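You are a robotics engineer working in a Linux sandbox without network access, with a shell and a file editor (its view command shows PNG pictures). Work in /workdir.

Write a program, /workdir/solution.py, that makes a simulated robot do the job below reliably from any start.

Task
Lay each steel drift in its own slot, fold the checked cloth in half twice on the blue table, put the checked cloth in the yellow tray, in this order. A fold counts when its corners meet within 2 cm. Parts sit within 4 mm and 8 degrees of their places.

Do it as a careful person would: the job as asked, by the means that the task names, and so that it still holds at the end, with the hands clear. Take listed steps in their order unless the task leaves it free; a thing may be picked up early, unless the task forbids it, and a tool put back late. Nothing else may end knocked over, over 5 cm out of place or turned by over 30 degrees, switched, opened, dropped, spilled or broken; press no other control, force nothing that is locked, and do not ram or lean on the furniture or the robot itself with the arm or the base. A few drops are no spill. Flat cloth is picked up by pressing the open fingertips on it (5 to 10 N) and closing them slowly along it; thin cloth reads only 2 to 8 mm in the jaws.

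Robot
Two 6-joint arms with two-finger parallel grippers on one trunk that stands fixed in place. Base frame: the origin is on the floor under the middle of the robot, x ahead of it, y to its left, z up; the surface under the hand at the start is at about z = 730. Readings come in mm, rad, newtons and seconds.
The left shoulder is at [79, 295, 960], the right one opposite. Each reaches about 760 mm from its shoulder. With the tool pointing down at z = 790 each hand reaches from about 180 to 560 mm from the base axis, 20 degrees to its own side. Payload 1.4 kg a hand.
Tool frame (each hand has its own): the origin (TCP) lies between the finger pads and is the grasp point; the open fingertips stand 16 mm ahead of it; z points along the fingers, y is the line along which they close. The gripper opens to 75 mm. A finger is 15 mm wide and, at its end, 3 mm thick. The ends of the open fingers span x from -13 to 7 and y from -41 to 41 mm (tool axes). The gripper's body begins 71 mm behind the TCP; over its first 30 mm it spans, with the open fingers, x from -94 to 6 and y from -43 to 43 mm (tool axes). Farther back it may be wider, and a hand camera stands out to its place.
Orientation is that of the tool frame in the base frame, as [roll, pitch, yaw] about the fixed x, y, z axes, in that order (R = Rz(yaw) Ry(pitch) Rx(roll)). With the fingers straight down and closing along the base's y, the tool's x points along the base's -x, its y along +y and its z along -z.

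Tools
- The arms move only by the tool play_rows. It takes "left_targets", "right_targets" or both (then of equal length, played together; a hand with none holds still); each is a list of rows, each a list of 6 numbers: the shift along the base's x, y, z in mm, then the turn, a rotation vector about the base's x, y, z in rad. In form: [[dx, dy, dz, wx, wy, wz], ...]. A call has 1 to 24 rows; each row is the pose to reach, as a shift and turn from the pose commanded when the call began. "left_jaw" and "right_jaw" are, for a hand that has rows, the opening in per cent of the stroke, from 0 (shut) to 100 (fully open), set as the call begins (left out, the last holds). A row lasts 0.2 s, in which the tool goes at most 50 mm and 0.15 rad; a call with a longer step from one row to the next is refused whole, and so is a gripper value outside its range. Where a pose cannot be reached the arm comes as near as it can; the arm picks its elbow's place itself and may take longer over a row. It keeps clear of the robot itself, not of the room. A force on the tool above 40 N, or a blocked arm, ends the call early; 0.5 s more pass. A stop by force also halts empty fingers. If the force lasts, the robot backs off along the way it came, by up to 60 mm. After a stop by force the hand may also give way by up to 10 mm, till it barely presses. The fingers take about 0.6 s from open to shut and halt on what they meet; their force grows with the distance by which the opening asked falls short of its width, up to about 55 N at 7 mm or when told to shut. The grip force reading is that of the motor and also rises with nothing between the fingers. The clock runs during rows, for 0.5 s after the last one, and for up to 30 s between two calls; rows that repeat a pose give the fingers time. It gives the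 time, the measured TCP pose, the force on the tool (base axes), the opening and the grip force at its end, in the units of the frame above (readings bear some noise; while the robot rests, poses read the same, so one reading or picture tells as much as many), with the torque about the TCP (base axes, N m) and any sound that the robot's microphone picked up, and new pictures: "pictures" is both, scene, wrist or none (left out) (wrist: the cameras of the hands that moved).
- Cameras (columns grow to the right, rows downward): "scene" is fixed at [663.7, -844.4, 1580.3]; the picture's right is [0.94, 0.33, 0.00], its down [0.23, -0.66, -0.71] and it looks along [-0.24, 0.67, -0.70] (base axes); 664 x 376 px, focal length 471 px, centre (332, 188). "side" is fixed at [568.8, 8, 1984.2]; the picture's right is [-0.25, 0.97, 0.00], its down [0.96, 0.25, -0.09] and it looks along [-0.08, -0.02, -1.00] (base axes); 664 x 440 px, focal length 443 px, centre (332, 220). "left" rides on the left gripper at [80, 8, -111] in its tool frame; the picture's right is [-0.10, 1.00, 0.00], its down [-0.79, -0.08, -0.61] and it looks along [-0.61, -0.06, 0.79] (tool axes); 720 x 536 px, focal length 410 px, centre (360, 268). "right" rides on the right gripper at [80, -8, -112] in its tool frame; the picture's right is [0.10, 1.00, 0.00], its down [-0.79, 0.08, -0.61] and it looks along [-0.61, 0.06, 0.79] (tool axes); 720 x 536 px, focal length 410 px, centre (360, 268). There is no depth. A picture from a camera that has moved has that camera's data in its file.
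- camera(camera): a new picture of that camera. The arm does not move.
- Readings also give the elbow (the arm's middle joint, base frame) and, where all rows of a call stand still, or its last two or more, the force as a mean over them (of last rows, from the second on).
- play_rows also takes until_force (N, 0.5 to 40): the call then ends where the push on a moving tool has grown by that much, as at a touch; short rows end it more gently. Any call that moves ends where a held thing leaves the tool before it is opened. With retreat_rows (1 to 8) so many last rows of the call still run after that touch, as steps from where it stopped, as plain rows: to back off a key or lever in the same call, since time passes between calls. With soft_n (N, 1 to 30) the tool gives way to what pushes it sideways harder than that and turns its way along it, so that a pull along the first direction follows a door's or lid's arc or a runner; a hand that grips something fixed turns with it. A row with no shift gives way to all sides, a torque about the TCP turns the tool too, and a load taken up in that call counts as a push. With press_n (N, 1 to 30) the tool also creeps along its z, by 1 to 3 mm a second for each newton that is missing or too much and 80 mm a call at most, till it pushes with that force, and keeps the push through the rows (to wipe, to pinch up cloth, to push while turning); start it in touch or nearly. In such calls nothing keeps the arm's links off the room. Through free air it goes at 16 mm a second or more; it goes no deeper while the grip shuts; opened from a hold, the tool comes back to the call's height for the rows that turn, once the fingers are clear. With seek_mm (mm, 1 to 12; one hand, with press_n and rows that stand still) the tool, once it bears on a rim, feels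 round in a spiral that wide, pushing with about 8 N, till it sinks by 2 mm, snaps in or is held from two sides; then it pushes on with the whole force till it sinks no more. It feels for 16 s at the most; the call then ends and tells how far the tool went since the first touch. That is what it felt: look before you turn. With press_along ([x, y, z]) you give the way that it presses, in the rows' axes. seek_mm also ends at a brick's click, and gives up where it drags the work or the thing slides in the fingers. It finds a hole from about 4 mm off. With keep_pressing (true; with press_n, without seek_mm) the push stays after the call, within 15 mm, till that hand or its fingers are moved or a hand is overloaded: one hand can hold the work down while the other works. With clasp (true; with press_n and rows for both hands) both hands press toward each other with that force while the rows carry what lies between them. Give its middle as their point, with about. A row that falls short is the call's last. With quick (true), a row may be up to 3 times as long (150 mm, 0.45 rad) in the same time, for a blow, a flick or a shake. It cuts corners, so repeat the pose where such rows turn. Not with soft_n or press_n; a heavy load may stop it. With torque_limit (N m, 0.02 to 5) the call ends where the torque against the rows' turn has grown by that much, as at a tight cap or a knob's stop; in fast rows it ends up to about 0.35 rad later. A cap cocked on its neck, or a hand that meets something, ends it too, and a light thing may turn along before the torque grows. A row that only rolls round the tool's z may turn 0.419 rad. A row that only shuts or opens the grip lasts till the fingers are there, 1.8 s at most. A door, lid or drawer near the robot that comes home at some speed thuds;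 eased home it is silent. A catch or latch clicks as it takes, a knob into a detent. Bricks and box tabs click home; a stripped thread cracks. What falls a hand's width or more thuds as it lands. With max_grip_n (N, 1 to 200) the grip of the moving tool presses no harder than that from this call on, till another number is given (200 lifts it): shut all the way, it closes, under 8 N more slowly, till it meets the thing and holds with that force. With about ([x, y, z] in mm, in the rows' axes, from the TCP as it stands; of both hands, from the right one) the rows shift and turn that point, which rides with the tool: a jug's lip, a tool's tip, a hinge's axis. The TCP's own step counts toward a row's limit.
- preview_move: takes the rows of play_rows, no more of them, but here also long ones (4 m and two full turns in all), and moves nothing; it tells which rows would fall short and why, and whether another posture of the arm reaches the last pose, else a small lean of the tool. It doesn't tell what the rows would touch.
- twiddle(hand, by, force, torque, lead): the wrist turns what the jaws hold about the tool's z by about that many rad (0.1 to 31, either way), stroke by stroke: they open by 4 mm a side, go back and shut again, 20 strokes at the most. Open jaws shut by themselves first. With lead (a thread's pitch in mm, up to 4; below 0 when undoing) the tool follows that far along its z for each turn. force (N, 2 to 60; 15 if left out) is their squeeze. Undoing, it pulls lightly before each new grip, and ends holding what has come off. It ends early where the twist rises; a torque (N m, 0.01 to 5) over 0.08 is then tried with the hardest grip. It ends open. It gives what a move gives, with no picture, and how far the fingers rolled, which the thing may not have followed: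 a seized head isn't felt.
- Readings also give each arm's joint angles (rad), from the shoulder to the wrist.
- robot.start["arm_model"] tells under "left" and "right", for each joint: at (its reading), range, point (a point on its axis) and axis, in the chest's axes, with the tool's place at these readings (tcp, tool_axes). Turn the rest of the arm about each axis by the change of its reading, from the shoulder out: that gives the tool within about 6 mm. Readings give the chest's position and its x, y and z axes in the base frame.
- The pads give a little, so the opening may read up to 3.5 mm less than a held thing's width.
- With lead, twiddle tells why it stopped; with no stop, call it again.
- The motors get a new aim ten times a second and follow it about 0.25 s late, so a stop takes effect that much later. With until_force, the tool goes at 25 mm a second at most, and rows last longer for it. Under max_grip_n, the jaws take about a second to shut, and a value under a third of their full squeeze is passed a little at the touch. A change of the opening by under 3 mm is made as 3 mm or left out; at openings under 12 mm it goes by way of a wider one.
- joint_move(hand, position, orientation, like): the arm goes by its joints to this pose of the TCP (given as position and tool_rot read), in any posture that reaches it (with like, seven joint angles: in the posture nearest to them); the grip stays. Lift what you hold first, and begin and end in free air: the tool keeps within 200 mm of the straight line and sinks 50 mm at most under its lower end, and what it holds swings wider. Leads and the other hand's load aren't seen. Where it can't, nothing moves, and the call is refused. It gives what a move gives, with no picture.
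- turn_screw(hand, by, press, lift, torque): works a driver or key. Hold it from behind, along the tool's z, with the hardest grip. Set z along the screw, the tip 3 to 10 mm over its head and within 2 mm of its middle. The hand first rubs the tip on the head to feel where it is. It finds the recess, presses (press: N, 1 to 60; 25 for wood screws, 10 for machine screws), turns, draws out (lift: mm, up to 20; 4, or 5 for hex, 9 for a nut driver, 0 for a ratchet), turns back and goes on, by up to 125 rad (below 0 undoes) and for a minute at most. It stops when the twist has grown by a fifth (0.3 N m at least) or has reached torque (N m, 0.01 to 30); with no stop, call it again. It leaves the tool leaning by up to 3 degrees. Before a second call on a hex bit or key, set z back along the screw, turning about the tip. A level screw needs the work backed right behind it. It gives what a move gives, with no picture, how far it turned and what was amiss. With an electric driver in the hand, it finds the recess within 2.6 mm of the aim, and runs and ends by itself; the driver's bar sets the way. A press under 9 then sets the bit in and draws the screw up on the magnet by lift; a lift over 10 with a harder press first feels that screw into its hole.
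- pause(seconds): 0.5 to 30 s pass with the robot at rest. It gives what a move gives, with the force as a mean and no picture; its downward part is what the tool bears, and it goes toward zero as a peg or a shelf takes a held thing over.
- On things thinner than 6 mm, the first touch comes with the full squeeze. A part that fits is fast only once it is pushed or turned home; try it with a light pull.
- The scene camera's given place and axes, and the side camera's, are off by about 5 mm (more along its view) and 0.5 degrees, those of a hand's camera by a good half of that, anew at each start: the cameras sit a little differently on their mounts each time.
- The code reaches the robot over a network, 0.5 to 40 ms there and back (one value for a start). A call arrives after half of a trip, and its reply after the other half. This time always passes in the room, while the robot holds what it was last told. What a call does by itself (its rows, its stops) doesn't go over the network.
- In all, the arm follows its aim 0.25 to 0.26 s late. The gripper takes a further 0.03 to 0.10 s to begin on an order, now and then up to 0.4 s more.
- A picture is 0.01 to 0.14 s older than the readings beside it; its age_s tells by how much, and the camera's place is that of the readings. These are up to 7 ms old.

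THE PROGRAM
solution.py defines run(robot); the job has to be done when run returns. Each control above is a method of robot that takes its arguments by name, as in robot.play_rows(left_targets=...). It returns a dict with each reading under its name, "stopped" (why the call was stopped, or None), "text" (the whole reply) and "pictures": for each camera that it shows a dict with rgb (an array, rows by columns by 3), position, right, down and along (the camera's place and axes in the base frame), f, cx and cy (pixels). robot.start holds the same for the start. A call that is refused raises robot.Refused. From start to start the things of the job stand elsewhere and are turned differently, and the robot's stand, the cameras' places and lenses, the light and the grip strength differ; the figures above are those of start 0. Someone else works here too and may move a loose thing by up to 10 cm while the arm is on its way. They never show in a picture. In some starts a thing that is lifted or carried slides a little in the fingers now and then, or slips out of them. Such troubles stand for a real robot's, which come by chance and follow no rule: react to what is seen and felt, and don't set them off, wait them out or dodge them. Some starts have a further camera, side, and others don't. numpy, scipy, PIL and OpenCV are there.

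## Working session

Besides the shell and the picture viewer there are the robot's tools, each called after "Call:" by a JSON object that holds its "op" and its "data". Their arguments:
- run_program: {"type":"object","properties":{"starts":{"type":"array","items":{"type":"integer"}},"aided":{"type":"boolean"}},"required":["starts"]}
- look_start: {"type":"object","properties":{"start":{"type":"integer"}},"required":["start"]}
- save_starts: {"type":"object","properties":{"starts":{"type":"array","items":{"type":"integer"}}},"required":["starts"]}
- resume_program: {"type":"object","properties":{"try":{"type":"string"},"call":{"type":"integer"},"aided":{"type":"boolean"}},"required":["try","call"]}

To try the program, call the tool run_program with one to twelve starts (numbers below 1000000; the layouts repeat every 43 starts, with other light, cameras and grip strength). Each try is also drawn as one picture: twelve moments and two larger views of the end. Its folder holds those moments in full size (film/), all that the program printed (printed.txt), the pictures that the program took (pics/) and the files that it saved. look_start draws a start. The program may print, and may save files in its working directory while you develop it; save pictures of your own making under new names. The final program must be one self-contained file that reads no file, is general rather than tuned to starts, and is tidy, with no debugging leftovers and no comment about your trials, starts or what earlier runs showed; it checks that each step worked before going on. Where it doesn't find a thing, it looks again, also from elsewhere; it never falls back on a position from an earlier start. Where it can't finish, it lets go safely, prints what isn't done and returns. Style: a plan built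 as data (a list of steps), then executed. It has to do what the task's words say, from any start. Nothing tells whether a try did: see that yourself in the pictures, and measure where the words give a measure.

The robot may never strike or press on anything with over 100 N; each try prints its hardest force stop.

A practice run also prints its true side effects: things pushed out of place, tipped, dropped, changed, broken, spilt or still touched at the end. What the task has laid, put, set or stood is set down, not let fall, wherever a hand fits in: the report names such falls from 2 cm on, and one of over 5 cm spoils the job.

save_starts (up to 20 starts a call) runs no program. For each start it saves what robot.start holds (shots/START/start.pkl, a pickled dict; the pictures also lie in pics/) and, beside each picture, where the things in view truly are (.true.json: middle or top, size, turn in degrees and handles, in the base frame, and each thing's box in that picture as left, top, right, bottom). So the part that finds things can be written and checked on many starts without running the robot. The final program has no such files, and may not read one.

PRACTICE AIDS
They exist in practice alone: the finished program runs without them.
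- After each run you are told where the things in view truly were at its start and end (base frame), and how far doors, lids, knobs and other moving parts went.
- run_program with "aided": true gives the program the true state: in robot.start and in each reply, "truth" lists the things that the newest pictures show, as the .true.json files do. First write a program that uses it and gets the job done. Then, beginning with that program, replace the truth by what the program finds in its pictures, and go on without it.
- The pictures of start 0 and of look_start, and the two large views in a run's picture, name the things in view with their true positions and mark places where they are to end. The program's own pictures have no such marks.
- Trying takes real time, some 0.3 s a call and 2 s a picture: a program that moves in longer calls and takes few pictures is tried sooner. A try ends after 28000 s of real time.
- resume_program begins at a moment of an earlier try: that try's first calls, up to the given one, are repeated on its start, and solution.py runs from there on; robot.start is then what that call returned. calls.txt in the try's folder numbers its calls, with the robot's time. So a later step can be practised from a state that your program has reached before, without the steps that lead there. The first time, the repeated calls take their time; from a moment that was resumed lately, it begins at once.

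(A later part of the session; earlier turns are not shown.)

```bash
cd /workdir && ls && ls src dev runs && wc -l src/*.py && cat src/10_geom.py src/20_table.py
```

```text
dev
pics
runs
shots
solution.py
src
start0
dev:
a.txt
b.txt
base.py
c.txt
e1.py
e2.py
e3.py
e4.py
e5.py
e6.py
e7.py
e8.py
edge.py
kin.py
lay.py
ld.py
lm.py
m1.png
mont.py
rec.py
reg.py
summ.py
summ.txt
summ2.py
t1.py
t10.py
t11.py
t12.py
t13.py
t14.py
t15.py
t16.py
t17.py
t18.py
t2.py
t3.py
t4.py
t5.py
t6.py
t7.py
t8.py
t9.py
tickets
vis.py

runs:
004_start0
005_start26
006_start1
006_start26
006_start6
007_start0
008_start0
009_start0
010_start0
011_start0
012_start0
013_start128
013_start171
013_start214
013_start257
013_start42
013_start85

src:
10_geom.py
20_table.py
30_arm.py
40_survey.py
60_cloth.py
  224 src/10_geom.py
  124 src/20_table.py
  276 src/30_arm.py
   37 src/40_survey.py
   56 src/60_cloth.py
  717 total
import copy
from collections import namedtuple

import cv2
import numpy as np
from scipy.ndimage import gaussian_filter1d
from scipy.optimize import least_squares
from scipy.spatial.transform import Rotation

TABLE = 730.0
UP = np.array([0.0, 0.0, 1.0])


class Trouble(Exception):
    """A step cannot be finished."""


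# ---------------------------------------------------------------- geometry

def rot(vector):
    return cv2.Rodrigues(np.asarray(vector, float))[0]


def rotvec(matrix):
    return Rotation.from_matrix(matrix).as_rotvec()


def norm(v):
    return np.linalg.norm(v, axis=-1)


def unit(v):
    return np.asarray(v, float) / (norm(v)[..., None] + 1e-12)


def heading(v):
    return np.arctan2(v[1], v[0])


def wrap(angle, period=2 * np.pi):
    return (angle + period / 2) % period - period / 2


def at(xy, z):
    return np.array([xy[0], xy[1], z], float)


class Pose:
    """A frame: origin p and axes in the columns of R."""

    def __init__(self, p, R):
        self.p, self.R = np.array(p, float), np.array(R, float)

    def __call__(self, points):
        return np.asarray(points, float) @ self.R.T + self.p

    def __mul__(self, other):
        return Pose(self(other.p), self.R @ other.R)

    def inv(self):
        return Pose(-self.R.T @ self.p, self.R.T)

    def moved(self, step):
        """Shifted by step[:3] and turned by step[3:], both in the outer axes."""
        return Pose(self.p + step[:3], rot(step[3:]) @ self.R)

    def shifted(self, shift):
        return Pose(self.p + shift, self.R)

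    def step_to(self, other):
        return np.r_[other.p - self.p, rotvec(other.R @ self.R.T)]

    @property
    def yaw(self):
        return heading(self.R[:, 0])


def flat_pose(p, yaw):
    return Pose(p, rot(UP * yaw))


# ---------------------------------------------------------------- pictures

def blur(image, sigma):
    return cv2.GaussianBlur(image, (0, 0), sigma)


def masked_blur(image, weight, sigma):
    return blur(image * weight, sigma) / (blur(weight, sigma) + 1e-4)


def disk(radius):
    return cv2.getStructuringElement(cv2.MORPH_ELLIPSE, (2 * radius + 1,) * 2)


def sample(image, uv, border=cv2.BORDER_CONSTANT):
    uv = np.asarray(uv, np.float32)
    out = cv2.remap(image, uv.reshape(len(uv), -1, 2), None, cv2.INTER_LINEAR, borderMode=border)
    return out.reshape(uv.shape[:-1] + image.shape[2:])


def fill(mask, uv, value=1):
    """Paint the convex hull of image points."""
    hull = cv2.convexHull(np.clip(uv * 8, -3e4, 3e4).astype(np.int32).reshape(-1, 2))
    cv2.fillConvexPoly(mask, hull, value, shift=3)
    return mask


class View:
    """A picture with its pinhole camera."""

    def __init__(self, picture):
        u, _, vt = np.linalg.svd(np.array([picture[k] for k in ("right", "down", "along")], float).T)
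        self.pose = Pose(picture["position"], u @ vt)
        self.f = picture["f"]
        self.centre = np.array([picture["cx"], picture["cy"]]) - 0.5
        self.rgb = np.asarray(picture["rgb"])[..., :3]
        self.log = np.log(blur(self.rgb.astype(np.float32), 0.7) + 8)
        self.hidden = self.blank()

    def blank(self):
        return np.zeros(self.rgb.shape[:2], np.uint8)

    def seen_from(self, pose):
        view = copy.copy(self)
        view.pose = pose
        return view

    def project(self, points):
        q = (np.asarray(points, float) - self.pose.p) @ self.pose.R
        return self.f * q[..., :2] / np.maximum(q[..., 2:], 5.0) + self.centre

    def hit(self, uv, z):
        """Where the rays through these pixels meet the level plane at height z."""
        uv = np.asarray(uv, float)
        ray = np.concatenate([(uv - self.centre) / self.f, np.ones(uv.shape[:-1] + (1,))], -1) @ self.pose.R.T
        return self.pose.p + ray * (z - self.pose.p[2]) / np.minimum(ray[..., 2:], -1e-3)

    def shows(self, points, hidden=None):
        free = (self.hidden if hidden is None else hidden) == 0
        return sample(free.astype(np.float32), self.project(points)) > 0.99


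# ---------------------------------------------------------------- fitting models to edges

def pieces(a, b, length):
    """The line from a to b, cut into pieces of about this length."""
    t = np.linspace(0, 1, max(1, round(norm(np.subtract(b, a)) / length)) + 1)[:, None]
    points = np.asarray(a) * (1 - t) + np.asarray(b) * t
    return np.stack([points[:-1], points[1:]], 1)


def normals(segments):
    along = unit(segments[:, 1] - segments[:, 0])
    return np.c_[-along[:, 1], along[:, 0]]


def edge_strength(view, segments, polarity, reach):
    """Contrast (0 to 1) across each segment, at half-pixel offsets along its normal."""
    offsets = np.arange(-2 * reach - 2, 2 * reach + 3) / 2
    t = np.linspace(0.1, 0.9, 7)[None, :, None]
    line = segments[:, None, 0] * (1 - t) + segments[:, None, 1] * t
    uv = line[:, :, None] + offsets[None, None, :, None] * normals(segments)[:, None, None]
    profile = sample(view.log, uv, cv2.BORDER_REPLICATE).mean(1)
    slope = profile[:, 4:] - profile[:, :-4]
    contrast = np.sqrt((slope ** 2).mean(2))
    contrast[slope.mean(2) * polarity[:, None] < 0] = 0
    return contrast / (contrast + 0.08)


def fit_edges(view, outline, place, sigma, rounds=3, search=1.0):
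    """Fit a model's edges to a picture.

    outline(x) gives the visible edge pieces and their polarity, place(x, pieces) their pixels;
    x starts at zero with standard deviations sigma. Returns x, its covariance, and the pieces
    with the contrast found on each.
    """
    rng = np.random.default_rng(0)
    sigma = np.asarray(sigma, float)
    x = np.zeros(len(sigma))
    for turn in range(rounds + 1):
        edges, polarity = outline(x * sigma)
        if len(edges) < 4:
            return x * sigma, np.diag(sigma ** 2), edges, np.zeros(len(edges))
        segments = place(x * sigma, edges)
        n = normals(segments)
        jac = np.stack([((place((x + 0.01 * e) * sigma, edges) - segments).mean(1) * n).sum(1) / 0.01
                        for e in np.eye(len(x))], 1)
        spread = search * 0.35 ** turn if turn < rounds else 0.0
        width = spread * np.median(norm(jac))
        reach = int(np.clip(3 * spread * np.percentile(norm(jac), 90), 4, 60))
        strength = edge_strength(view, segments, polarity, reach)
        weight = np.clip(norm(segments[:, 1] - segments[:, 0]) / 14, 0, 1.5)
        rows = np.arange(len(edges))

        def index(offset):
            return np.clip(np.rint(2 * (offset + reach)).astype(int), 0, 4 * reach)

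        step, cloud = np.zeros(len(x)), np.eye(len(x)) * spread ** 2
        for k in range(9 if width > 0.5 else 0):
            soft = gaussian_filter1d(strength ** 2, max(1.0, 0.5 * width * 0.7 ** k), axis=1)
            trials = step + rng.standard_normal((500 if k else 3000, len(x))) @ np.linalg.cholesky(cloud).T
            trials[0] = step
            score = soft[rows, index(trials @ jac.T)] @ weight - 0.1 * ((x + trials) ** 2).sum(1)
            best = trials[np.argsort(-score)[:25]]
            step = best[0]
            cloud = 1.3 * (best - step).T @ (best - step) / 25 + 1e-9 * np.eye(len(x))
        offsets = np.arange(-2 * reach, 2 * reach + 1) / 2
        for window in (1.5, 1.2, 1.0, 1.0):
            near = np.exp(-0.5 * ((offsets - (jac @ step)[:, None]) / window) ** 2)
            contrast = 0.08 * strength / (1 - strength)
            peak = np.clip((contrast * near).argmax(1), 1, 4 * reach - 1)
            for _ in range(2):
                peak = np.clip(peak + np.sign(contrast[rows, peak + 1] - contrast[rows, peak - 1]).astype(int)
                               * (contrast[rows, peak] < np.maximum(contrast[rows, peak + 1], contrast[rows, peak - 1])),
                               1, 4 * reach - 1)
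            a, b, c = (contrast[rows, peak + i] for i in (-1, 0, 1))
            target = offsets[peak] + 0.5 * np.clip((c - a) / (2 * np.maximum(2 * b - a - c, 1e-6)), -1, 1)
            trust = 8 * weight * strength[rows, peak] ** 2 / (1 + ((target - jac @ step) / window) ** 2) ** 2
            information = jac.T @ (jac * trust[:, None]) + np.eye(len(x))
            step = np.linalg.solve(information, jac.T @ (trust * target) - x)
        x = x + step
    found = strength[rows, index(jac @ step)]
    return x * sigma, np.linalg.inv(information) * np.outer(sigma, sigma), edges, found


# ---------------------------------------------------------------- the table top as a reference

CELL = 2.0
PLAN_VIEW = np.dstack(np.meshgrid(np.arange(120, 980, CELL), np.arange(-700, 700, CELL), TABLE,
                                  indexing="ij")).astype(np.float32)
TABLE_SIZE = np.array([580.0, 1000.0])


def cell_of(points):
    """Column and row in the plan view."""
    return ((np.asarray(points)[..., :2] - PLAN_VIEW[0, 0, :2]) / CELL)[..., ::-1]


def point_of(cells):
    return np.asarray(cells, float)[..., ::-1] * CELL + PLAN_VIEW[0, 0, :2]


def warmth(log):
    """Red against blue: shows the table's stains and ignores shadows."""
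    return log[..., 0] - log[..., 2]


def smooth_part(view, scale):
    """Pixels away from sharp edges, and so from the things on the table."""
    light = blur(view.log.mean(2), scale)
    slope = np.hypot(cv2.Sobel(light, cv2.CV_32F, 1, 0), cv2.Sobel(light, cv2.CV_32F, 0, 1)) / 8
    sharp = cv2.morphologyEx((slope > 0.035).astype(np.uint8), cv2.MORPH_CLOSE, disk(round(5 * scale)))
    return ((cv2.dilate(sharp, disk(round(2 * scale))) | view.hidden) == 0).astype(np.float32)


def shift_of_stains(slope, ray):
    """How the tint seen along each ray answers to a shift and turn of the camera."""
    slope = np.c_[slope, -(slope * ray[:, :2]).sum(1) / ray[:, 2]]
    return np.c_[slope, np.cross(ray, slope)]


Fix = namedtuple("Fix", "pose covariance agreement scene_tilt")


class Table:
    """The table top as the scene camera shows it. Hand cameras are located against its stains."""

    def __init__(self, scene):
        self.eye = scene.pose
        tint = sample(warmth(scene.log), scene.project(PLAN_VIEW))
        xs, ys = PLAN_VIEW[:, 0, 0], PLAN_VIEW[0, :, 1]
        far = self.wall(xs, np.median(tint[:, abs(ys) < 300], 1), 740)
        self.far_corner = np.array([far, self.wall(ys, np.median(tint[abs(xs - far + 80) < 60], 0), 380)])
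        self.near_corner = self.far_corner - TABLE_SIZE
        self.top = self.holds(PLAN_VIEW, 12)
        self.tint = np.median(tint[self.top & (PLAN_VIEW[..., 1] > -250)])
        self.sum, self.weight = np.zeros_like(tint), np.zeros_like(tint)
        self.add(scene)

    @staticmethod
    def wall(places, tint, beyond):
        rise = gaussian_filter1d(tint, 2, order=1)
        return places[np.argmax(rise * (places > beyond))]

    def holds(self, points, margin=0.0):
        xy = np.asarray(points)[..., :2]
        return ((xy > self.near_corner + margin) & (xy < self.far_corner - margin)).all(-1)

    def add(self, scene):
        """Take in the bare table that this picture shows."""
        uv = scene.project(PLAN_VIEW)
        tint, light = sample(warmth(scene.log), uv), sample(scene.log.mean(2), uv)
        other = (blur(tint, 1.5) > self.tint + 0.3) | (light < np.median(light[self.top]) - 0.6)
        other = cv2.morphologyEx(other.astype(np.uint8), cv2.MORPH_OPEN, disk(2))
        other = cv2.dilate(cv2.morphologyEx(other, cv2.MORPH_CLOSE, disk(8)), disk(4))
        bare = self.top & (other == 0) & (sample(smooth_part(scene, 0.6), uv) > 0.9)
        _, labels, stats, _ = cv2.connectedComponentsWithStats(bare.astype(np.uint8))
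        bare &= stats[labels, cv2.CC_STAT_AREA] > 400
        self.sum += tint * bare
        self.weight += bare

    def locate(self, view, sigma):
        """The camera pose at which the picture agrees with the table, or None."""
        tint, usable = blur(warmth(view.log), 1.2), smooth_part(view, 1.4)
        seen = np.argwhere(sample(usable, view.project(PLAN_VIEW[::8, ::8])) * self.weight[::8, ::8]) * 8
        if len(seen) < 30:
            return None
        low, high = np.maximum(seen.min(0) - 24, 0), seen.max(0) + 24
        box = np.s_[low[0]:high[0], low[1]:high[1]]
        points, known = PLAN_VIEW[box], self.weight[box] > 0
        stains = self.sum[box] / np.maximum(self.weight[box], 1)
        prior = np.diag(1 / np.asarray(sigma, float) ** 2)
        x = np.zeros(6)
        for scale in [8] * 5 * int(sigma[0] > 8) + [4, 4, 4, 2, 2, 1, 1, 1]:
            pose = view.pose.moved(x)
            uv = view.seen_from(pose).project(points)
            ray = points - pose.p.astype(np.float32)
            both = (known & (sample(usable, uv) > 0.9) & (-ray[..., 2] > 0.35 * norm(ray))).astype(np.float32)

            def shrink(image):
                return cv2.resize(image, None, fx=1 / scale, fy=1 / scale, interpolation=cv2.INTER_AREA)

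            weight = shrink(both)
            use = weight > 0.5
            if use.sum() < 25:
                return None
            a, b = (shrink(image * both) / (weight + 1e-6) for image in (sample(tint, uv), stains))
            fine_a, fine_b = masked_blur(a, weight, 1.2), masked_blur(b, weight, 1.2)
            a, b = fine_a - masked_blur(a, weight, 6), fine_b - masked_blur(b, weight, 6)
            gain = np.median(abs(b[use])) / (np.median(abs(a[use])) + 1e-9)
            error = a * gain - b
            local = masked_blur(error ** 2, weight, 2.5)[use]
            noise = np.median(local) + 1e-9
            fit = 1 / (1 + (local / noise / 2) ** 2)
            slope = np.stack(np.gradient((fine_a * gain + fine_b) / 2, CELL * scale), -1)[use]
            ray = shrink(ray)[use]
            jac = shift_of_stains(slope, ray)
            trust = fit / noise / 25
            information = jac.T @ (jac * trust[:, None]) + prior
            x = x + np.linalg.solve(information, jac.T @ (error[use] * trust) - prior @ x)
        a, b = a[use], b[use]
        agreement = (fit * a * b).sum() / np.sqrt((fit * a * a).sum() * (fit * b * b).sum() + 1e-18)
        covariance = np.linalg.inv(information)
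        tilt = -shift_of_stains(slope, ray + pose.p - self.eye.p)[:, 3:5]
        tilt = np.c_[tilt, error[use]]
        tilt -= jac @ np.linalg.solve(information - 0.99 * prior, jac.T @ (tilt * trust[:, None]))
        return Fix(view.pose.moved(x), covariance, agreement, tilt[:, :2].T @ (tilt * trust[:, None]))
```

```bash
cd /workdir && cat src/30_arm.py src/40_survey.py src/60_cloth.py
```

```text
# ---------------------------------------------------------------- the arms

STROKE = 75.0
TIP = np.array([0.0, 0.0, 16.0])
FINGER = np.array([[-49.3, 1.89, -34.87], [-5.2, -0.4, 15.4], [5.42, 0.43, 15.76], [6.21, 2.39, 15.83],
                   [6.49, 7.14, -11.96], [7.23, 23.52, -52.97], [4.9, 23.6, -61.3]])
JOINTS = [0, 1, 3, 4, 5, 6]
JOINT_PLAY = np.array([0.003, 0.011, 0.006, 0.004, 0.004, 0.004])
JOINT_STIFFNESS = np.array([75.0, 75.0, 75.0, 15.0, 15.0, 15.0]) * 1000


def hand_pose(p, yaw=0.0, tilt=0.0):
    """Fingers down, closing across the heading yaw, their tips swung along it by tilt."""
    return Pose(p, rot(UP * yaw) @ rot([0, -tilt, 0]) @ np.diag([-1.0, 1.0, -1.0]))


def tips_at(p, yaw=0.0, tilt=0.0):
    pose = hand_pose(p, yaw, tilt)
    return pose.shifted(-pose.R @ TIP)


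def finger(side, opening):
    return (FINGER + [0, opening / 2, 0]) * [1, side, 1]


def cross_matrix(v):
    return np.array([[0, -v[2], v[1]], [v[2], 0, -v[0]], [-v[1], v[0], 0]])


class Arm:
    """One arm. Its poses are true ones, in the table's frame: the readings are corrected
    by a model of the joints' errors that is learnt from the hand camera's pictures."""

    def __init__(self, name, start):
        self.name, self.side = name, 1 if name == "left" else -1
        model = start["arm_model"][name]
        chest = Pose(start["chest position"], np.array(start["chest axes"]).T)
        self.rest, self.limits = np.array(model["at"])[JOINTS], np.array(model["range"])[JOINTS].T
        self.points, self.axes = chest(model["point"])[JOINTS], unit(np.array(model["axis"])[JOINTS] @ chest.R.T)
        u, _, vt = np.linalg.svd(np.array(model["tool_axes"]).T)
        self.tool = chest * Pose(model["tcp"], u @ vt)
        self.fixes, self.finger_fits = [], []
        self.learn()
        self.take(start)
        self.aim = self.read
        self.drawn_mount = self.mount = self.read.inv() * View(start["pictures"][name]).pose

    def take(self, reply):
        self.read = Pose(reply[self.name + "_position"],
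                         Rotation.from_euler("xyz", reply[self.name + "_tool_rot"]).as_matrix())
        self.q = self.solve(self.read, np.array(reply[self.name + "_joint angles"])[JOINTS])[0]
        self.opening = reply[self.name + "_gripper_width"]
        self.force = np.array(reply[self.name + "_ft_force"])

    def forward(self, q):
        """The tool's pose as it would be read, and its Jacobian."""
        link, points, axes = Pose(np.zeros(3), np.eye(3)), [], []
        for point, axis, angle in zip(self.points, self.axes, q - self.rest):
            points.append(link(point))
            axes.append(link.R @ axis)
            turn = rot(axis * angle)
            link = link * Pose(point - turn @ point, turn)
        tool = link * self.tool
        return tool, np.vstack([np.cross(axes, tool.p - points).T, np.transpose(axes)])

    def solve(self, pose, q, correct=False):
        scale = np.array([1, 1, 1, 200, 200, 200])
        for _ in range(25):
            tool, jac = self.forward(q)
            miss = (tool.moved(self.error(q)) if correct else tool).step_to(pose) * scale
            if norm(miss) < 0.03:
                break
            jac = jac * scale[:, None]
            step = np.linalg.solve(jac.T @ jac + 30 * np.eye(6), jac.T @ miss)
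            q = q + step * min(1, 0.5 / abs(step).max())
            q[2] = max(q[2], 0.1)
        return q, norm(miss)

    def joints_for(self, pose, bend=0.3):
        """Joint readings that truly give this pose, or None if it is out of reach."""
        swing = heading(pose.p - self.points[0])
        twist = wrap(swing - heading(pose.R[:, 1]) + np.pi / 2)
        q, miss = self.solve(pose, np.array([swing, 0.7, 1.3, 1.1, np.pi / 2, twist]), True)
        inside = (q > self.limits[0] + 0.05).all() and (q < self.limits[1] - 0.05).all()
        return q if miss < 1 and inside and q[2] > bend and self.clear_of_body(self.forward(q)[0]) else None

    def clear_of_body(self, read):
        """Whether camera and gripper keep off the arm's own foot and the beam that it stands on."""
        camera = [80, 8 * self.side, -111]
        x, y, z = read([camera] + [[0, across, back] for across in (-38, 38) for back in (10, -50, -110)]).T
        beam = np.hypot(np.maximum(x - 160, 0), np.maximum(abs(z - 815) - 20, 0))
        foot = np.hypot(x - self.points[0][0], y - self.points[0][1]) - 65 + np.maximum(z - 1000, 0)
        return min(beam.min(), foot.min()) > 31

    def error_terms(self, q):
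        """Unit causes of error: those that hold everywhere, and those near this posture only."""
        tool, jac = self.forward(q)
        frame = np.eye(6)
        frame[:3, 3:] = -cross_matrix(tool.p - [500, 0, TABLE])
        growth = np.r_[tool.p - [500, 0, TABLE], 0, 0, 0][:, None]
        return np.hstack([0.04 * jac, 0.04 * jac * jac[2] / 500, frame * [12, 12, 3, 0.006, 0.006, 0.012],
                          0.01 * growth, np.kron(np.diag([2, 0.006]), tool.R)]), 0.003 * jac

    @staticmethod
    def nearness(a, b):
        return np.exp(-((a[:, None] - b[None]) ** 2).sum(2) / 0.6)

    def learn(self):
        """Fit the errors to the pictures so far, as a Gaussian process."""
        fixes = self.fixes[:8] + self.fixes[8:][-24:]
        self.known = np.array([q for q, _, _ in fixes]).reshape(-1, 6)
        self.wide, self.near = np.zeros((0, 25)), np.zeros((0, 6))
        errors, noise = np.zeros((len(fixes), 6)), np.zeros((6 * len(fixes),) * 2)
        for i, (q, camera, covariance) in enumerate(fixes):
            wide, near = self.error_terms(q)
            self.wide, self.near = np.vstack([self.wide, wide]), np.vstack([self.near, near])
            tool = camera * self.mount.inv()
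            errors[i] = self.forward(q)[0].step_to(tool)
            lever = np.eye(6)
            lever[:3, 3:] = -cross_matrix(tool.p - camera.p)
            noise[6 * i:6 * i + 6, 6 * i:6 * i + 6] = (4 * lever @ covariance @ lever.T
                                                       + np.diag([0.4] * 3 + [0.0015] * 3) ** 2)
        local = np.kron(self.nearness(self.known, self.known), np.ones((6, 6))) * (self.near @ self.near.T)
        self.weights = np.linalg.solve(self.wide @ self.wide.T + local + noise, errors.ravel())

    def error(self, q):
        wide, near = self.error_terms(q)
        local = np.repeat(self.nearness(q[None], self.known)[0], 6) * self.weights
        return wide @ (self.wide.T @ self.weights) + near @ (self.near.T @ local)

    @property
    def pose(self):
        return self.read.moved(self.error(self.q))

    def view(self, picture):
        """This hand's picture, with the gripper marked as hidden."""
        view = View(picture).seen_from(self.mount)
        for side in (-1, 1):
            fill(view.hidden, view.project(np.vstack([finger(side, self.opening),
                                                      [[-45, side * (self.opening / 2 + 30), -62]]])))
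        fill(view.hidden, view.project([[x, y, z] for x, z in ((7, -66), (-60, -37), (7, -100))
                                        for y in (-75, 75)]))
        view.hidden = cv2.dilate(view.hidden, disk(4))
        return view.seen_from(self.pose * self.mount)

    def find_mount(self, view):
        """Find how the camera sits on the hand, from the outline of the open fingers."""
        edges, polarity = [], []
        for side in (-1, 1):
            corners = finger(side, self.opening)
            for a, b, count in zip(corners, corners[1:], (4, 1, 1, 3, 4)):
                edges += list(pieces(a, b, norm(b - a) / count))
                polarity += [-side] * count
        edges = np.array(edges)

        def mount(x):
            return self.drawn_mount * Pose(x[:3], rot(x[3:]))

        step, _, _, found = fit_edges(view, lambda x: (edges, np.array(polarity)),
                                      lambda x, e: view.seen_from(mount(x)).project(e),
                                      [2.5, 2.5, 6] + [0.005] * 3)
        if np.percentile(found, 25) > 0.4:
            self.finger_fits.append(step)
            self.mount = mount(np.median(self.finger_fits, axis=0))


class Rig:
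    """The robot: moves its arms in true coordinates and takes located pictures."""

    def __init__(self, robot):
        self.robot = robot
        self.left, self.right = self.arms = [Arm(name, robot.start) for name in ("left", "right")]
        self.table, self.pictures = None, {}

    def play(self, paths, jaw=None, **options):
        """Play poses (as read) for each arm. Returns why the call stopped, or None."""
        count = max(len(path) for path in paths.values())
        for first in range(0, count, 24):
            rows = {}
            for arm, path in paths.items():
                part = [path[min(i, len(path) - 1)] for i in range(first, min(count, first + 24))]
                rows[arm.name + "_targets"] = [arm.aim.step_to(pose).tolist() for pose in part]
                arm.aim = part[-1]
                if jaw is not None:
                    rows[arm.name + "_jaw"] = float(np.clip(100 * jaw / STROKE, 0, 100))
            reply = self.robot.play_rows(**rows, **options)
            self.pictures = reply["pictures"]
            for arm in self.arms:
                arm.take(reply)
            if reply["stopped"] or "out of reach" in reply["text"]:
                for arm in paths:
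                    arm.aim = arm.read
            if reply["stopped"]:
                return reply["stopped"]
        return None

    def move(self, goals, pace=35.0, hold=0, **options):
        """Take each arm through its list of true poses, all in step, at pace mm a row."""
        stops = {}
        for arm, poses in goals.items():
            joints = [arm.joints_for(pose, 0.15) for pose in poses]
            if any(q is None for q in joints):
                raise Trouble(f"a pose is out of the {arm.name} arm's reach")
            stops[arm] = [arm.solve(arm.aim, arm.q)[0]]
            lag = stops[arm][0] - arm.q
            for before, q in zip([arm.q] + joints, joints):
                way = np.sign(q - before)
                keep = (abs(q - before) < 0.0015) | ((abs(q - before) < 0.05) & (lag * way > JOINT_PLAY))
                lag = np.where(keep, lag, way * JOINT_PLAY)
                stops[arm].append(q + lag)
        paths = {arm: [] for arm in goals}
        for leg in range(len(stops[arm]) - 1):
            def between(arm, t):
                return arm.forward(stops[arm][leg] * (1 - t) + stops[arm][leg + 1] * t)[0]

            count = 1
            for arm in goals:
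                poses = [between(arm, t) for t in np.linspace(0, 1, 5)]
                steps = np.array([a.step_to(b) for a, b in zip(poses, poses[1:])])
                count = max(count, 4 * norm(steps[:, :3]).max() / pace, 4 * norm(steps[:, 3:]).max() / 0.13)
            for arm in goals:
                paths[arm] += [between(arm, t) for t in np.linspace(0, 1, int(np.ceil(count)) + 1)[1:]]
        return self.play({arm: path + path[-1:] * hold for arm, path in paths.items()}, **options)

    def press(self, goals, force, rows=4, **options):
        """Bear down at these poses: each soft joint is told to go as much farther as its share of the force."""
        paths = {}
        for arm, pose in goals.items():
            q = arm.joints_for(pose, 0.15)
            bend = -force * arm.forward(q)[1][2] / JOINT_STIFFNESS
            start, end = arm.solve(arm.aim, arm.q)[0], q + bend + JOINT_PLAY * np.clip(bend / 0.01, -1, 1)
            paths[arm] = [arm.forward(start + (end - start) * t)[0] for t in np.arange(1, rows + 1) / rows]
        return self.play({arm: path + path[-1:] for arm, path in paths.items()}, **options)

    def settle(self, goals, within=1.0, tries=3):
        """Work against the joints' friction till each arm is at its goal."""
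        for _ in range(tries):
            misses = {arm: arm.pose.step_to(goal) for arm, goal in goals.items()}
            off = {arm: [goals[arm]] for arm, miss in misses.items()
                   if norm(miss[:3]) > within or norm(miss[3:]) > 0.01 * within}
            if not off:
                return
            self.move(off, hold=1)

    def stay(self, arms, rows, **options):
        return self.play({arm: [arm.aim] * rows for arm in arms}, **options)

    def park(self, *arms):
        self.move({arm: [hand_pose([250, arm.side * 340, 930])] for arm in arms})

    def scene(self):
        view = View(self.robot.camera(camera="scene")["pictures"]["scene"])
        return view.seen_from(self.table.eye) if self.table else view

    def look(self, arm):
        """A picture of this hand's camera, located against the table where that shows."""
        self.stay([arm], 1, pictures="wrist")
        view = arm.view(self.pictures[arm.name])
        if arm.opening > 70 and len(arm.finger_fits) < 5:
            arm.find_mount(view)
            view = arm.view(self.pictures[arm.name])
        return self.place(arm, arm.q, view)

    def place(self, arm, q, view):
        rough = len(arm.fixes) < 3
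        fix = self.table.locate(view, [30] * 3 + [0.08] * 3 if rough else [6] * 3 + [0.02] * 3)
        if rough and fix and fix.agreement < 0.9:
            fix = self.table.locate(view.seen_from(fix.pose), [30] * 3 + [0.08] * 3)
        view.fix = fix if fix and fix.agreement > 0.82 else None
        if view.fix:
            arm.fixes.append((q, fix.pose, fix.covariance))
            arm.learn()
            view.pose = arm.forward(q)[0].moved(arm.error(q)) * arm.mount
        return view


# ---------------------------------------------------------------- getting to know the arms

def calibrate(rig):
    """Map the table, then let both hands look at it from several sides to learn their true poses."""
    rig.park(*rig.arms)
    scene = rig.scene()
    table = rig.table = Table(scene)
    near, middle = table.near_corner[0], table.far_corner[1] - TABLE_SIZE[1] / 2
    looks = {rig.left: [(500, 250, 900, 0.0, 0.2), (near + 90, middle + 230, 880, 0.0, 0.0),
                        (near + 170, middle + 400, 880, -0.9, 0.0), (near + 190, middle + 130, 880, 0.9, 0.0),
                        (560, 200, 820, -0.3, 0.4)],
             rig.right: [(500, -250, 900, 0.0, 0.2), (400, 0, 880, 0.9, 0.0), (380, -230, 860, 1.8, 0.0),
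                         (560, -130, 820, 0.3, 0.4)]}
    taken = []
    for arm, places in looks.items():
        for *p, yaw, tilt in places:
            pose = hand_pose(p, yaw, tilt)
            if arm.joints_for(pose) is not None:
                rig.move({arm: [pose]}, jaw=STROKE)
                taken.append((arm, arm.q, rig.look(arm)))
        rig.park(arm)
    for _ in range(3):
        tilt = sum((view.fix.scene_tilt for _, _, view in taken if view.fix), np.eye(2, 3) / 0.01 ** 2)
        scene.pose = scene.pose.moved(np.r_[0, 0, 0, 2 * np.linalg.solve(tilt[:, :2], tilt[:, 2]), 0])
        rig.table = Table(scene)
        for arm in rig.arms:
            arm.fixes = []
        for arm, q, view in sorted(taken, key=lambda look: look[2].fix is None):
            if not view.fix and arm.fixes:
                view.pose = arm.forward(q)[0].moved(arm.error(q)) * arm.mount
            rig.place(arm, q, view)
    for arm in rig.arms:
        if len(arm.fixes) < 2:
            raise Trouble(f"the {arm.name} hand's camera cannot find the table")
    return [view for arm, _, view in taken if arm is rig.left]


# ---------------------------------------------------------------- the cloth

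def plan_colours(table, view, z=TABLE + 1):
    """The picture as a plan view, in log colours measured from those of the bare table."""
    points = PLAN_VIEW + np.float32([0, 0, z - TABLE])
    colours, shown = sample(view.log, view.project(points)), view.shows(points)
    bare = shown & (table.weight > 0)
    return (colours - np.median(colours[bare if bare.any() else shown], 0)) * shown[..., None]


def largest(mask, worth):
    count, labels = cv2.connectedComponents(mask.astype(np.uint8))
    sums = np.bincount(labels.ravel(), (worth * mask).ravel(), count)
    return (labels == sums.argmax()) & (sums.max() > 0)


def cloth_mask(table, view):
    red, green, blue = np.moveaxis(plan_colours(table, view), 2, 0)
    mask = ((2 * red - 2 * green + blue > 0.36) & table.holds(PLAN_VIEW, -5)).astype(np.uint8)
    mask = cv2.morphologyEx(cv2.morphologyEx(mask, cv2.MORPH_CLOSE, disk(2)), cv2.MORPH_OPEN, disk(3))
    return largest(mask, red - green > 0.45)


def outline_of(mask):
    contours = cv2.findContours(mask.astype(np.uint8), cv2.RETR_EXTERNAL, cv2.CHAIN_APPROX_NONE)[0]
    return point_of(max(contours, key=len)[:, 0])


def four_corners(outline):
    """Corners of a four-sided outline: near right, far right, far left, near left."""
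    box = cv2.boxPoints(cv2.minAreaRect(outline.astype(np.float32))).astype(float)
    turn = np.arctan2(*(box - box.mean(0)).T[::-1])
    box = box[np.argsort(turn)]
    lines = []
    for a, b in zip(box, np.roll(box, -1, 0)):
        along = unit(b - a)
        out = np.array([along[1], -along[0]])
        t, depth = (outline - a) @ along / norm(b - a), (a - outline) @ out
        vx, vy, x, y = cv2.fitLine(outline[(abs(t - 0.5) < 0.4) & (depth < 35)].astype(np.float32),
                                   cv2.DIST_HUBER, 0, 0.01, 0.01).ravel()
        lines.append([-vy, vx, vx * y - vy * x])
    lines = np.array(lines)
    return np.array([np.linalg.solve(lines[[i - 1, i], :2], lines[[i - 1, i], 2]) for i in range(4)])


def pinch(rig, goals, opening, force=7.0):
    """Press the open fingertips on the cloth and close them. Tells which hands hold cloth."""
    rig.move({arm: [pose.shifted(UP * 70), pose.shifted(UP * 25)] for arm, pose in goals.items()}, jaw=opening)
    low = {arm: pose.shifted(UP * 10) for arm, pose in goals.items()}
    rig.move({arm: [pose] for arm, pose in low.items()}, hold=1)
    rig.settle(low, 1.5, 2)
    rig.press(goals, force - 2)
    rig.stay(goals, 8, jaw=0, max_grip_n=60)
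    return {arm: arm.opening > 1.5 for arm in goals}
```

```bash
cd /workdir && cat dev/rec.py dev/ld.py dev/e8.py dev/lm.py dev/lay.py
```

```text
import pickle, time
np.set_printoptions(suppress=True, precision=2, linewidth=200)
class Rec:
    def __init__(s, robot):
        s.r = robot; s.start = robot.start; s.Refused = robot.Refused; s.log = [('start', {}, robot.start)]; s.truth = {}; s.note(robot.start)
    def note(s, o):
        for t in o.get('truth') or []: s.truth[t['name']] = t
        s.last = o
    def __getattr__(s, name):
        def f(**k):
            o = getattr(s.r, name)(**k); s.log.append((name, k, o)); s.note(o)
            if o.get('stopped'): print('  STOP', len(s.log) - 1, o['stopped'])
            if 'out of reach' in o['text']: print('  REACH', len(s.log) - 1)
            return o
        return f
    def save(s): pickle.dump(s.log, open('log.pkl', 'wb'))
    @property
    def n(s): return len(s.log) - 1
DEG = np.array([1, 1, 1, 57.3, 57.3, 57.3])
import os
def dump_rig(rig, name='rig.pkl'):
    def enc(o):
        if isinstance(o, Pose): return ('Pose', o.p, o.R)
        if isinstance(o, (list, tuple)): return [enc(x) for x in o]
        return o
    pickle.dump([{k: enc(v) for k, v in vars(o).items()} for o in rig.arms + [rig.table]], open(name, 'wb'))
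def load_rig(R, path):
    def dec(o):
        if isinstance(o, tuple): return Pose(*o[1:])
        if isinstance(o, list): return [dec(x) for x in o]
        return o
    objs = [object.__new__(c) for c in (Arm, Arm, Table)]
    for o, d in zip(objs, pickle.load(open(path, 'rb'))): vars(o).update({k: dec(v) for k, v in d.items()})
    rig = object.__new__(Rig); rig.robot = R; rig.left, rig.right = rig.arms = objs[:2]; rig.table = objs[2]; rig.pictures = {}
    return rig
def ticket(name):
    for i in range(1000):
        try: os.mkdir(f'/workdir/dev/tickets/{name}_{i}'); return i
        except FileExistsError: pass
def run(robot):
    R = Rec(robot)
    try: go(R)
    finally: R.save()
import pickle,glob,sys,time
for f in sorted(glob.glob('/workdir/src/[1-8]*.py')): exec(open(f).read())
exec(open('/workdir/dev/rec.py').read())
def go(R):
    k = ticket('b'); PHI, W, OUT = [(45, 40, -6), (45, 40, 4), (45, 60, 4), (0, 30, 4), (25, 45, 4), (45, 28, 4)][k]; print('variant', k, PHI, W, OUT)
    rig = Rig(R); calibrate(rig); dump_rig(rig); print('calibrated', R.n)
    def truth(tag):
        R.camera(camera='side'); c = np.array(R.truth['checked cloth']['own_corners']); print(R.n, tag, (c[2] - c[1]), c[3] - c[0], R.truth['checked cloth'].get('top_z'))
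    def rep(tag):
        print(R.n, tag, *[f"{a.pose(TIP)} w {a.opening}" for a in rig.arms])
    C = four_corners(outline_of(cloth_mask(rig.table, rig.scene())))
    ex = unit(C[1] - C[0] + C[2] - C[3]); ey = np.array([-ex[1], ex[0]]); phi = np.radians(PHI)
    G = {}; paths = {}
    for a, far, near in ((rig.right, C[1], C[0]), (rig.left, C[2], C[3])):
        out = ex * np.sin(phi) + a.side * ey * np.cos(phi); yaw = heading(ex) - a.side * phi
        off = out * (OUT - W / 2) - ex * 9 * max(0, 1 - PHI / 45)
        tilt = next(t for t in np.arange(0, .9, .05) if a.joints_for(tips_at(at(far + off, 800), yaw, t), .35) is not None)
        rig.move({a: [tips_at(at(far + off, 790), yaw, tilt)]}, jaw=W)
        o = outline_of(cloth_mask(rig.table, rig.look(a))); o = o[norm(o - far) < 30]
        c = ex * np.percentile(o @ ex, 85) + a.side * ey * np.percentile(o @ ey * a.side, 85); print('tilt', tilt, far, c)
        p = c + off; q = near + (off @ ey) * ey - (off @ ex) * ex
        G[a] = tips_at(at(p, 731), yaw, tilt)
        t1 = next(t for t in np.arange(.4, -.3, -.05) if a.joints_for(tips_at(at(q - 5 * ex, 740), yaw, t)) is not None)
        paths[a] = [tips_at(at(p + (q - p) * s, 731 + h), yaw, tilt * (1 - s) + t1 * s) for s, h in ((0.02, 25), (.15, 70), (.35, 110), (.55, 115), (.75, 80), (.9, 40), (1, 15))]
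    print(list(pinch(rig, G, W).values())); rep('pinched'); rig.stay(rig.arms, 1, pictures='wrist')
    rig.move({a: p[:3] for a, p in paths.items()}, pace=15, pictures='scene'); rep('up')
    rig.move({a: p[3:] for a, p in paths.items()}, pace=15, pictures='both'); rep('down'); truth('held')
    rig.stay(rig.arms, 4, jaw=40)
    rig.move({a: [p[-1].shifted(UP * 100)] for a, p in paths.items()}); rig.park(*rig.arms); rig.scene(); truth('end')
import pickle,sys,cv2,numpy as np
# usage: lm.py run ncols idx[:cam] ...
log=pickle.load(open(sys.argv[1]+'/log.pkl','rb'))
ims=[]
for a in sys.argv[3:]:
    i,_,cam=a.partition(':'); i=int(i)
    for c,p in log[i][2]['pictures'].items():
        if cam and c!=cam: continue
        if not cam and c in('scene','side'): continue
        im=np.zeros((400,640,3),np.uint8); r=p['rgb'][:,:,::-1]
        if c in('scene','side'):
            X=np.array([500,-130,730.]); q=X-p['position']; u=p['f']*(q@p['right'])/(q@p['along'])+p['cx']; v=p['f']*(q@p['down'])/(q@p['along'])+p['cy']
            k=2.4; im=cv2.warpAffine(r,np.array([[k,0,320-k*u],[0,k,200-k*v]]),(640,400),flags=cv2.INTER_CUBIC)
        else: im=r[:400,40:680].copy()
        cv2.putText(im,f'{i} {c}',(5,25),0,0.9,(0,255,0),2); ims.append(im)
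n=int(sys.argv[2])
while len(ims)%n: ims.append(ims[0]*0)
cv2.imwrite('dev/m1.png',np.vstack([np.hstack(ims[i:i+n]) for i in range(0,len(ims),n)]))
import json,numpy as np
for s in range(43):
    T={}
    for c in('scene','side'):
        for t in json.load(open(f'shots/{s}/pics/000_{c}.true.json'))['things']: T[t['name']]=t
    C=np.array(T['checked cloth']['own_corners']); d=C[2]-C[1]; tr=T['yellow tray']
    print(s,'tab',[int(v) for v in T['blue table']['top'][:2]],'cl',[int(v) for v in C.mean(0)[:2]],round(np.degrees(np.arctan2(d[1],d[0]))),'tr',[int(v) for v in tr.get('centre',tr.get('top'))[:2]],end=' | ' if s%3<2 else '\n')
```

```bash
cd /workdir && for r in 42 85 128 171 214 257; do echo == $r; cat runs/013_start$r/printed.txt | head -20; done; python3 - <<'E'
import pickle
log=pickle.load(open('/workdir/runs/013_start128/log.pkl','rb'))
for i,(n,k,o) in enumerate(log):
    if i>19 and o.get('pictures'): print(i,n,list(o['pictures']))
E
```

```text
== 42
variant 1 45 40 4
calibrated 22
tilt 0.5 [ 639.6  -182.55] [ 620.84 -167.67]
tilt 0.35000000000000003 [600.34 130.82] [596.19 126.08]
[False, True]
33 pinched [583.31 110.65 732.37] w 1.8 [ 610.02 -156.77  732.34] w 1.3
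35 up [496.43 106.19 839.28] w 1.4 [ 512.75 -174.12  840.28] w 1.0
36 down [327.86  82.1  745.73] w 1.4 [ 326.08 -199.24  746.09] w 1.0
37 held [222. 155.   0.] [117.   1.   9.] 754.0
42 end [222. 155.   0.] [111.  27.   4.] 753.0
== 85
variant 3 0 30 4
calibrated 22
tilt 0.45 [ 639.74 -176.26] [ 636.37 -175.11]
tilt 0.35000000000000003 [599.36 140.09] [599.12 136.34]
[False, False]
33 pinched [591.44 123.33 734.27] w 0.0 [ 627.59 -166.    733.93] w 0.0
35 up [485.81 112.17 839.4 ] w 0.0 [ 522.47 -174.91  840.45] w 0.0
36 down [291.27  86.61 745.91] w 0.0 [ 325.51 -194.23  744.39] w 0.0
37 held [309.  46.   0.] [309.  41.   0.] 737.0
42 end [309.  46.   0.] [309.  41.   0.] 737.0
== 128
variant 2 45 60 4
calibrated 20
tilt 0.5 [ 638.64 -187.78] [ 637.1  -185.49]
tilt 0.35000000000000003 [600.49 124.64] [596.83 121.6 ]
[True, True]
31 pinched [577.69  91.17 731.19] w 2.5 [ 614.93 -160.26  731.81] w 2.2
33 up [488.45  79.53 843.07] w 2.5 [ 518.7  -171.55  840.58] w 2.2
34 down [315.27  57.57 751.73] w 2.5 [ 341.78 -191.31  746.86] w 2.2
35 held [11. 34. 16.] [ 68. -26.   7.] 775.0
40 end [34.  6.  3.] [68.  1.  3.] 751.0
== 171
variant 4 25 45 4
calibrated 22
tilt 0.45 [ 648.38 -183.49] [ 646.59 -181.06]
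tilt 0.35000000000000003 [607.78 133.9 ] [595.57 127.26]
[True, True]
33 pinched [582.73  99.69 733.1 ] w 2.0 [ 631.55 -154.31  735.03] w 1.7
35 up [487.41  89.22 840.61] w 2.0 [ 529.97 -165.65  840.44] w 1.7
36 down [314.86  65.32 748.53] w 2.0 [ 342.97 -190.61  747.28] w 1.7
37 held [ 0. 26. 15.] [49. -8.  5.] 767.0
42 end [13. 10.  5.] [68. -2.  4.] 752.0
== 214
variant 0 45 40 -6
calibrated 20
tilt 0.5 [ 634.03 -178.59] [ 617.82 -177.26]
tilt 0.30000000000000004 [591.39 134.75] [578.64 129.87]
[False, True]
31 pinched [556.66 107.27 732.13] w 2.5 [ 597.44 -160.11  733.09] w 1.3
33 up [471.4  100.07 840.03] w 2.5 [ 505.78 -169.31  839.06] w 1.1
34 down [298.82  76.69 745.21] w 2.5 [ 330.94 -182.04  742.88] w 1.1
35 held [197. 166.   5.] [116.  35.  68.] 759.0
40 end [197. 163.   5.] [67. -5. 52.] 759.0
== 257
variant 5 45 28 4
calibrated 20
tilt 0.55 [ 639.04 -190.5 ] [ 637.12 -189.  ]
tilt 0.35000000000000003 [598.12 125.97] [597.88 121.71]
[False, True]
31 pinched [588.48 111.86 732.96] w 1.6 [ 626.41 -179.95  733.98] w 0.0
33 up [497.43 105.19 839.29] w 1.6 [ 521.09 -198.78  838.47] w 0.0
34 down [322.09  80.63 745.49] w 1.6 [ 313.26 -213.82  744.93] w 0.0
35 held [185. 122.   1.] [123.  32.  21.] 754.0
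40 end [186. 118.   1.] [120.  27.  20.] 751.0
21 camera ['scene']
23 play_rows ['right']
25 play_rows ['left']
32 play_rows ['right', 'left']
33 play_rows ['scene']
34 play_rows ['scene', 'right', 'left']
35 camera ['side']
39 camera ['scene']
40 camera ['side']
```

View /workdir/start0/pics/000_scene.png

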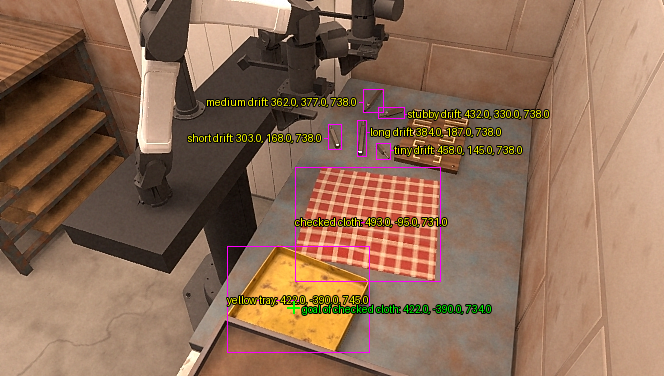

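```bash
cd /workdir && python3 dev/lm.py runs/013_start128 3 32 33:scene 34:scene 39:scene 40:side
```

```text
(no output)
```

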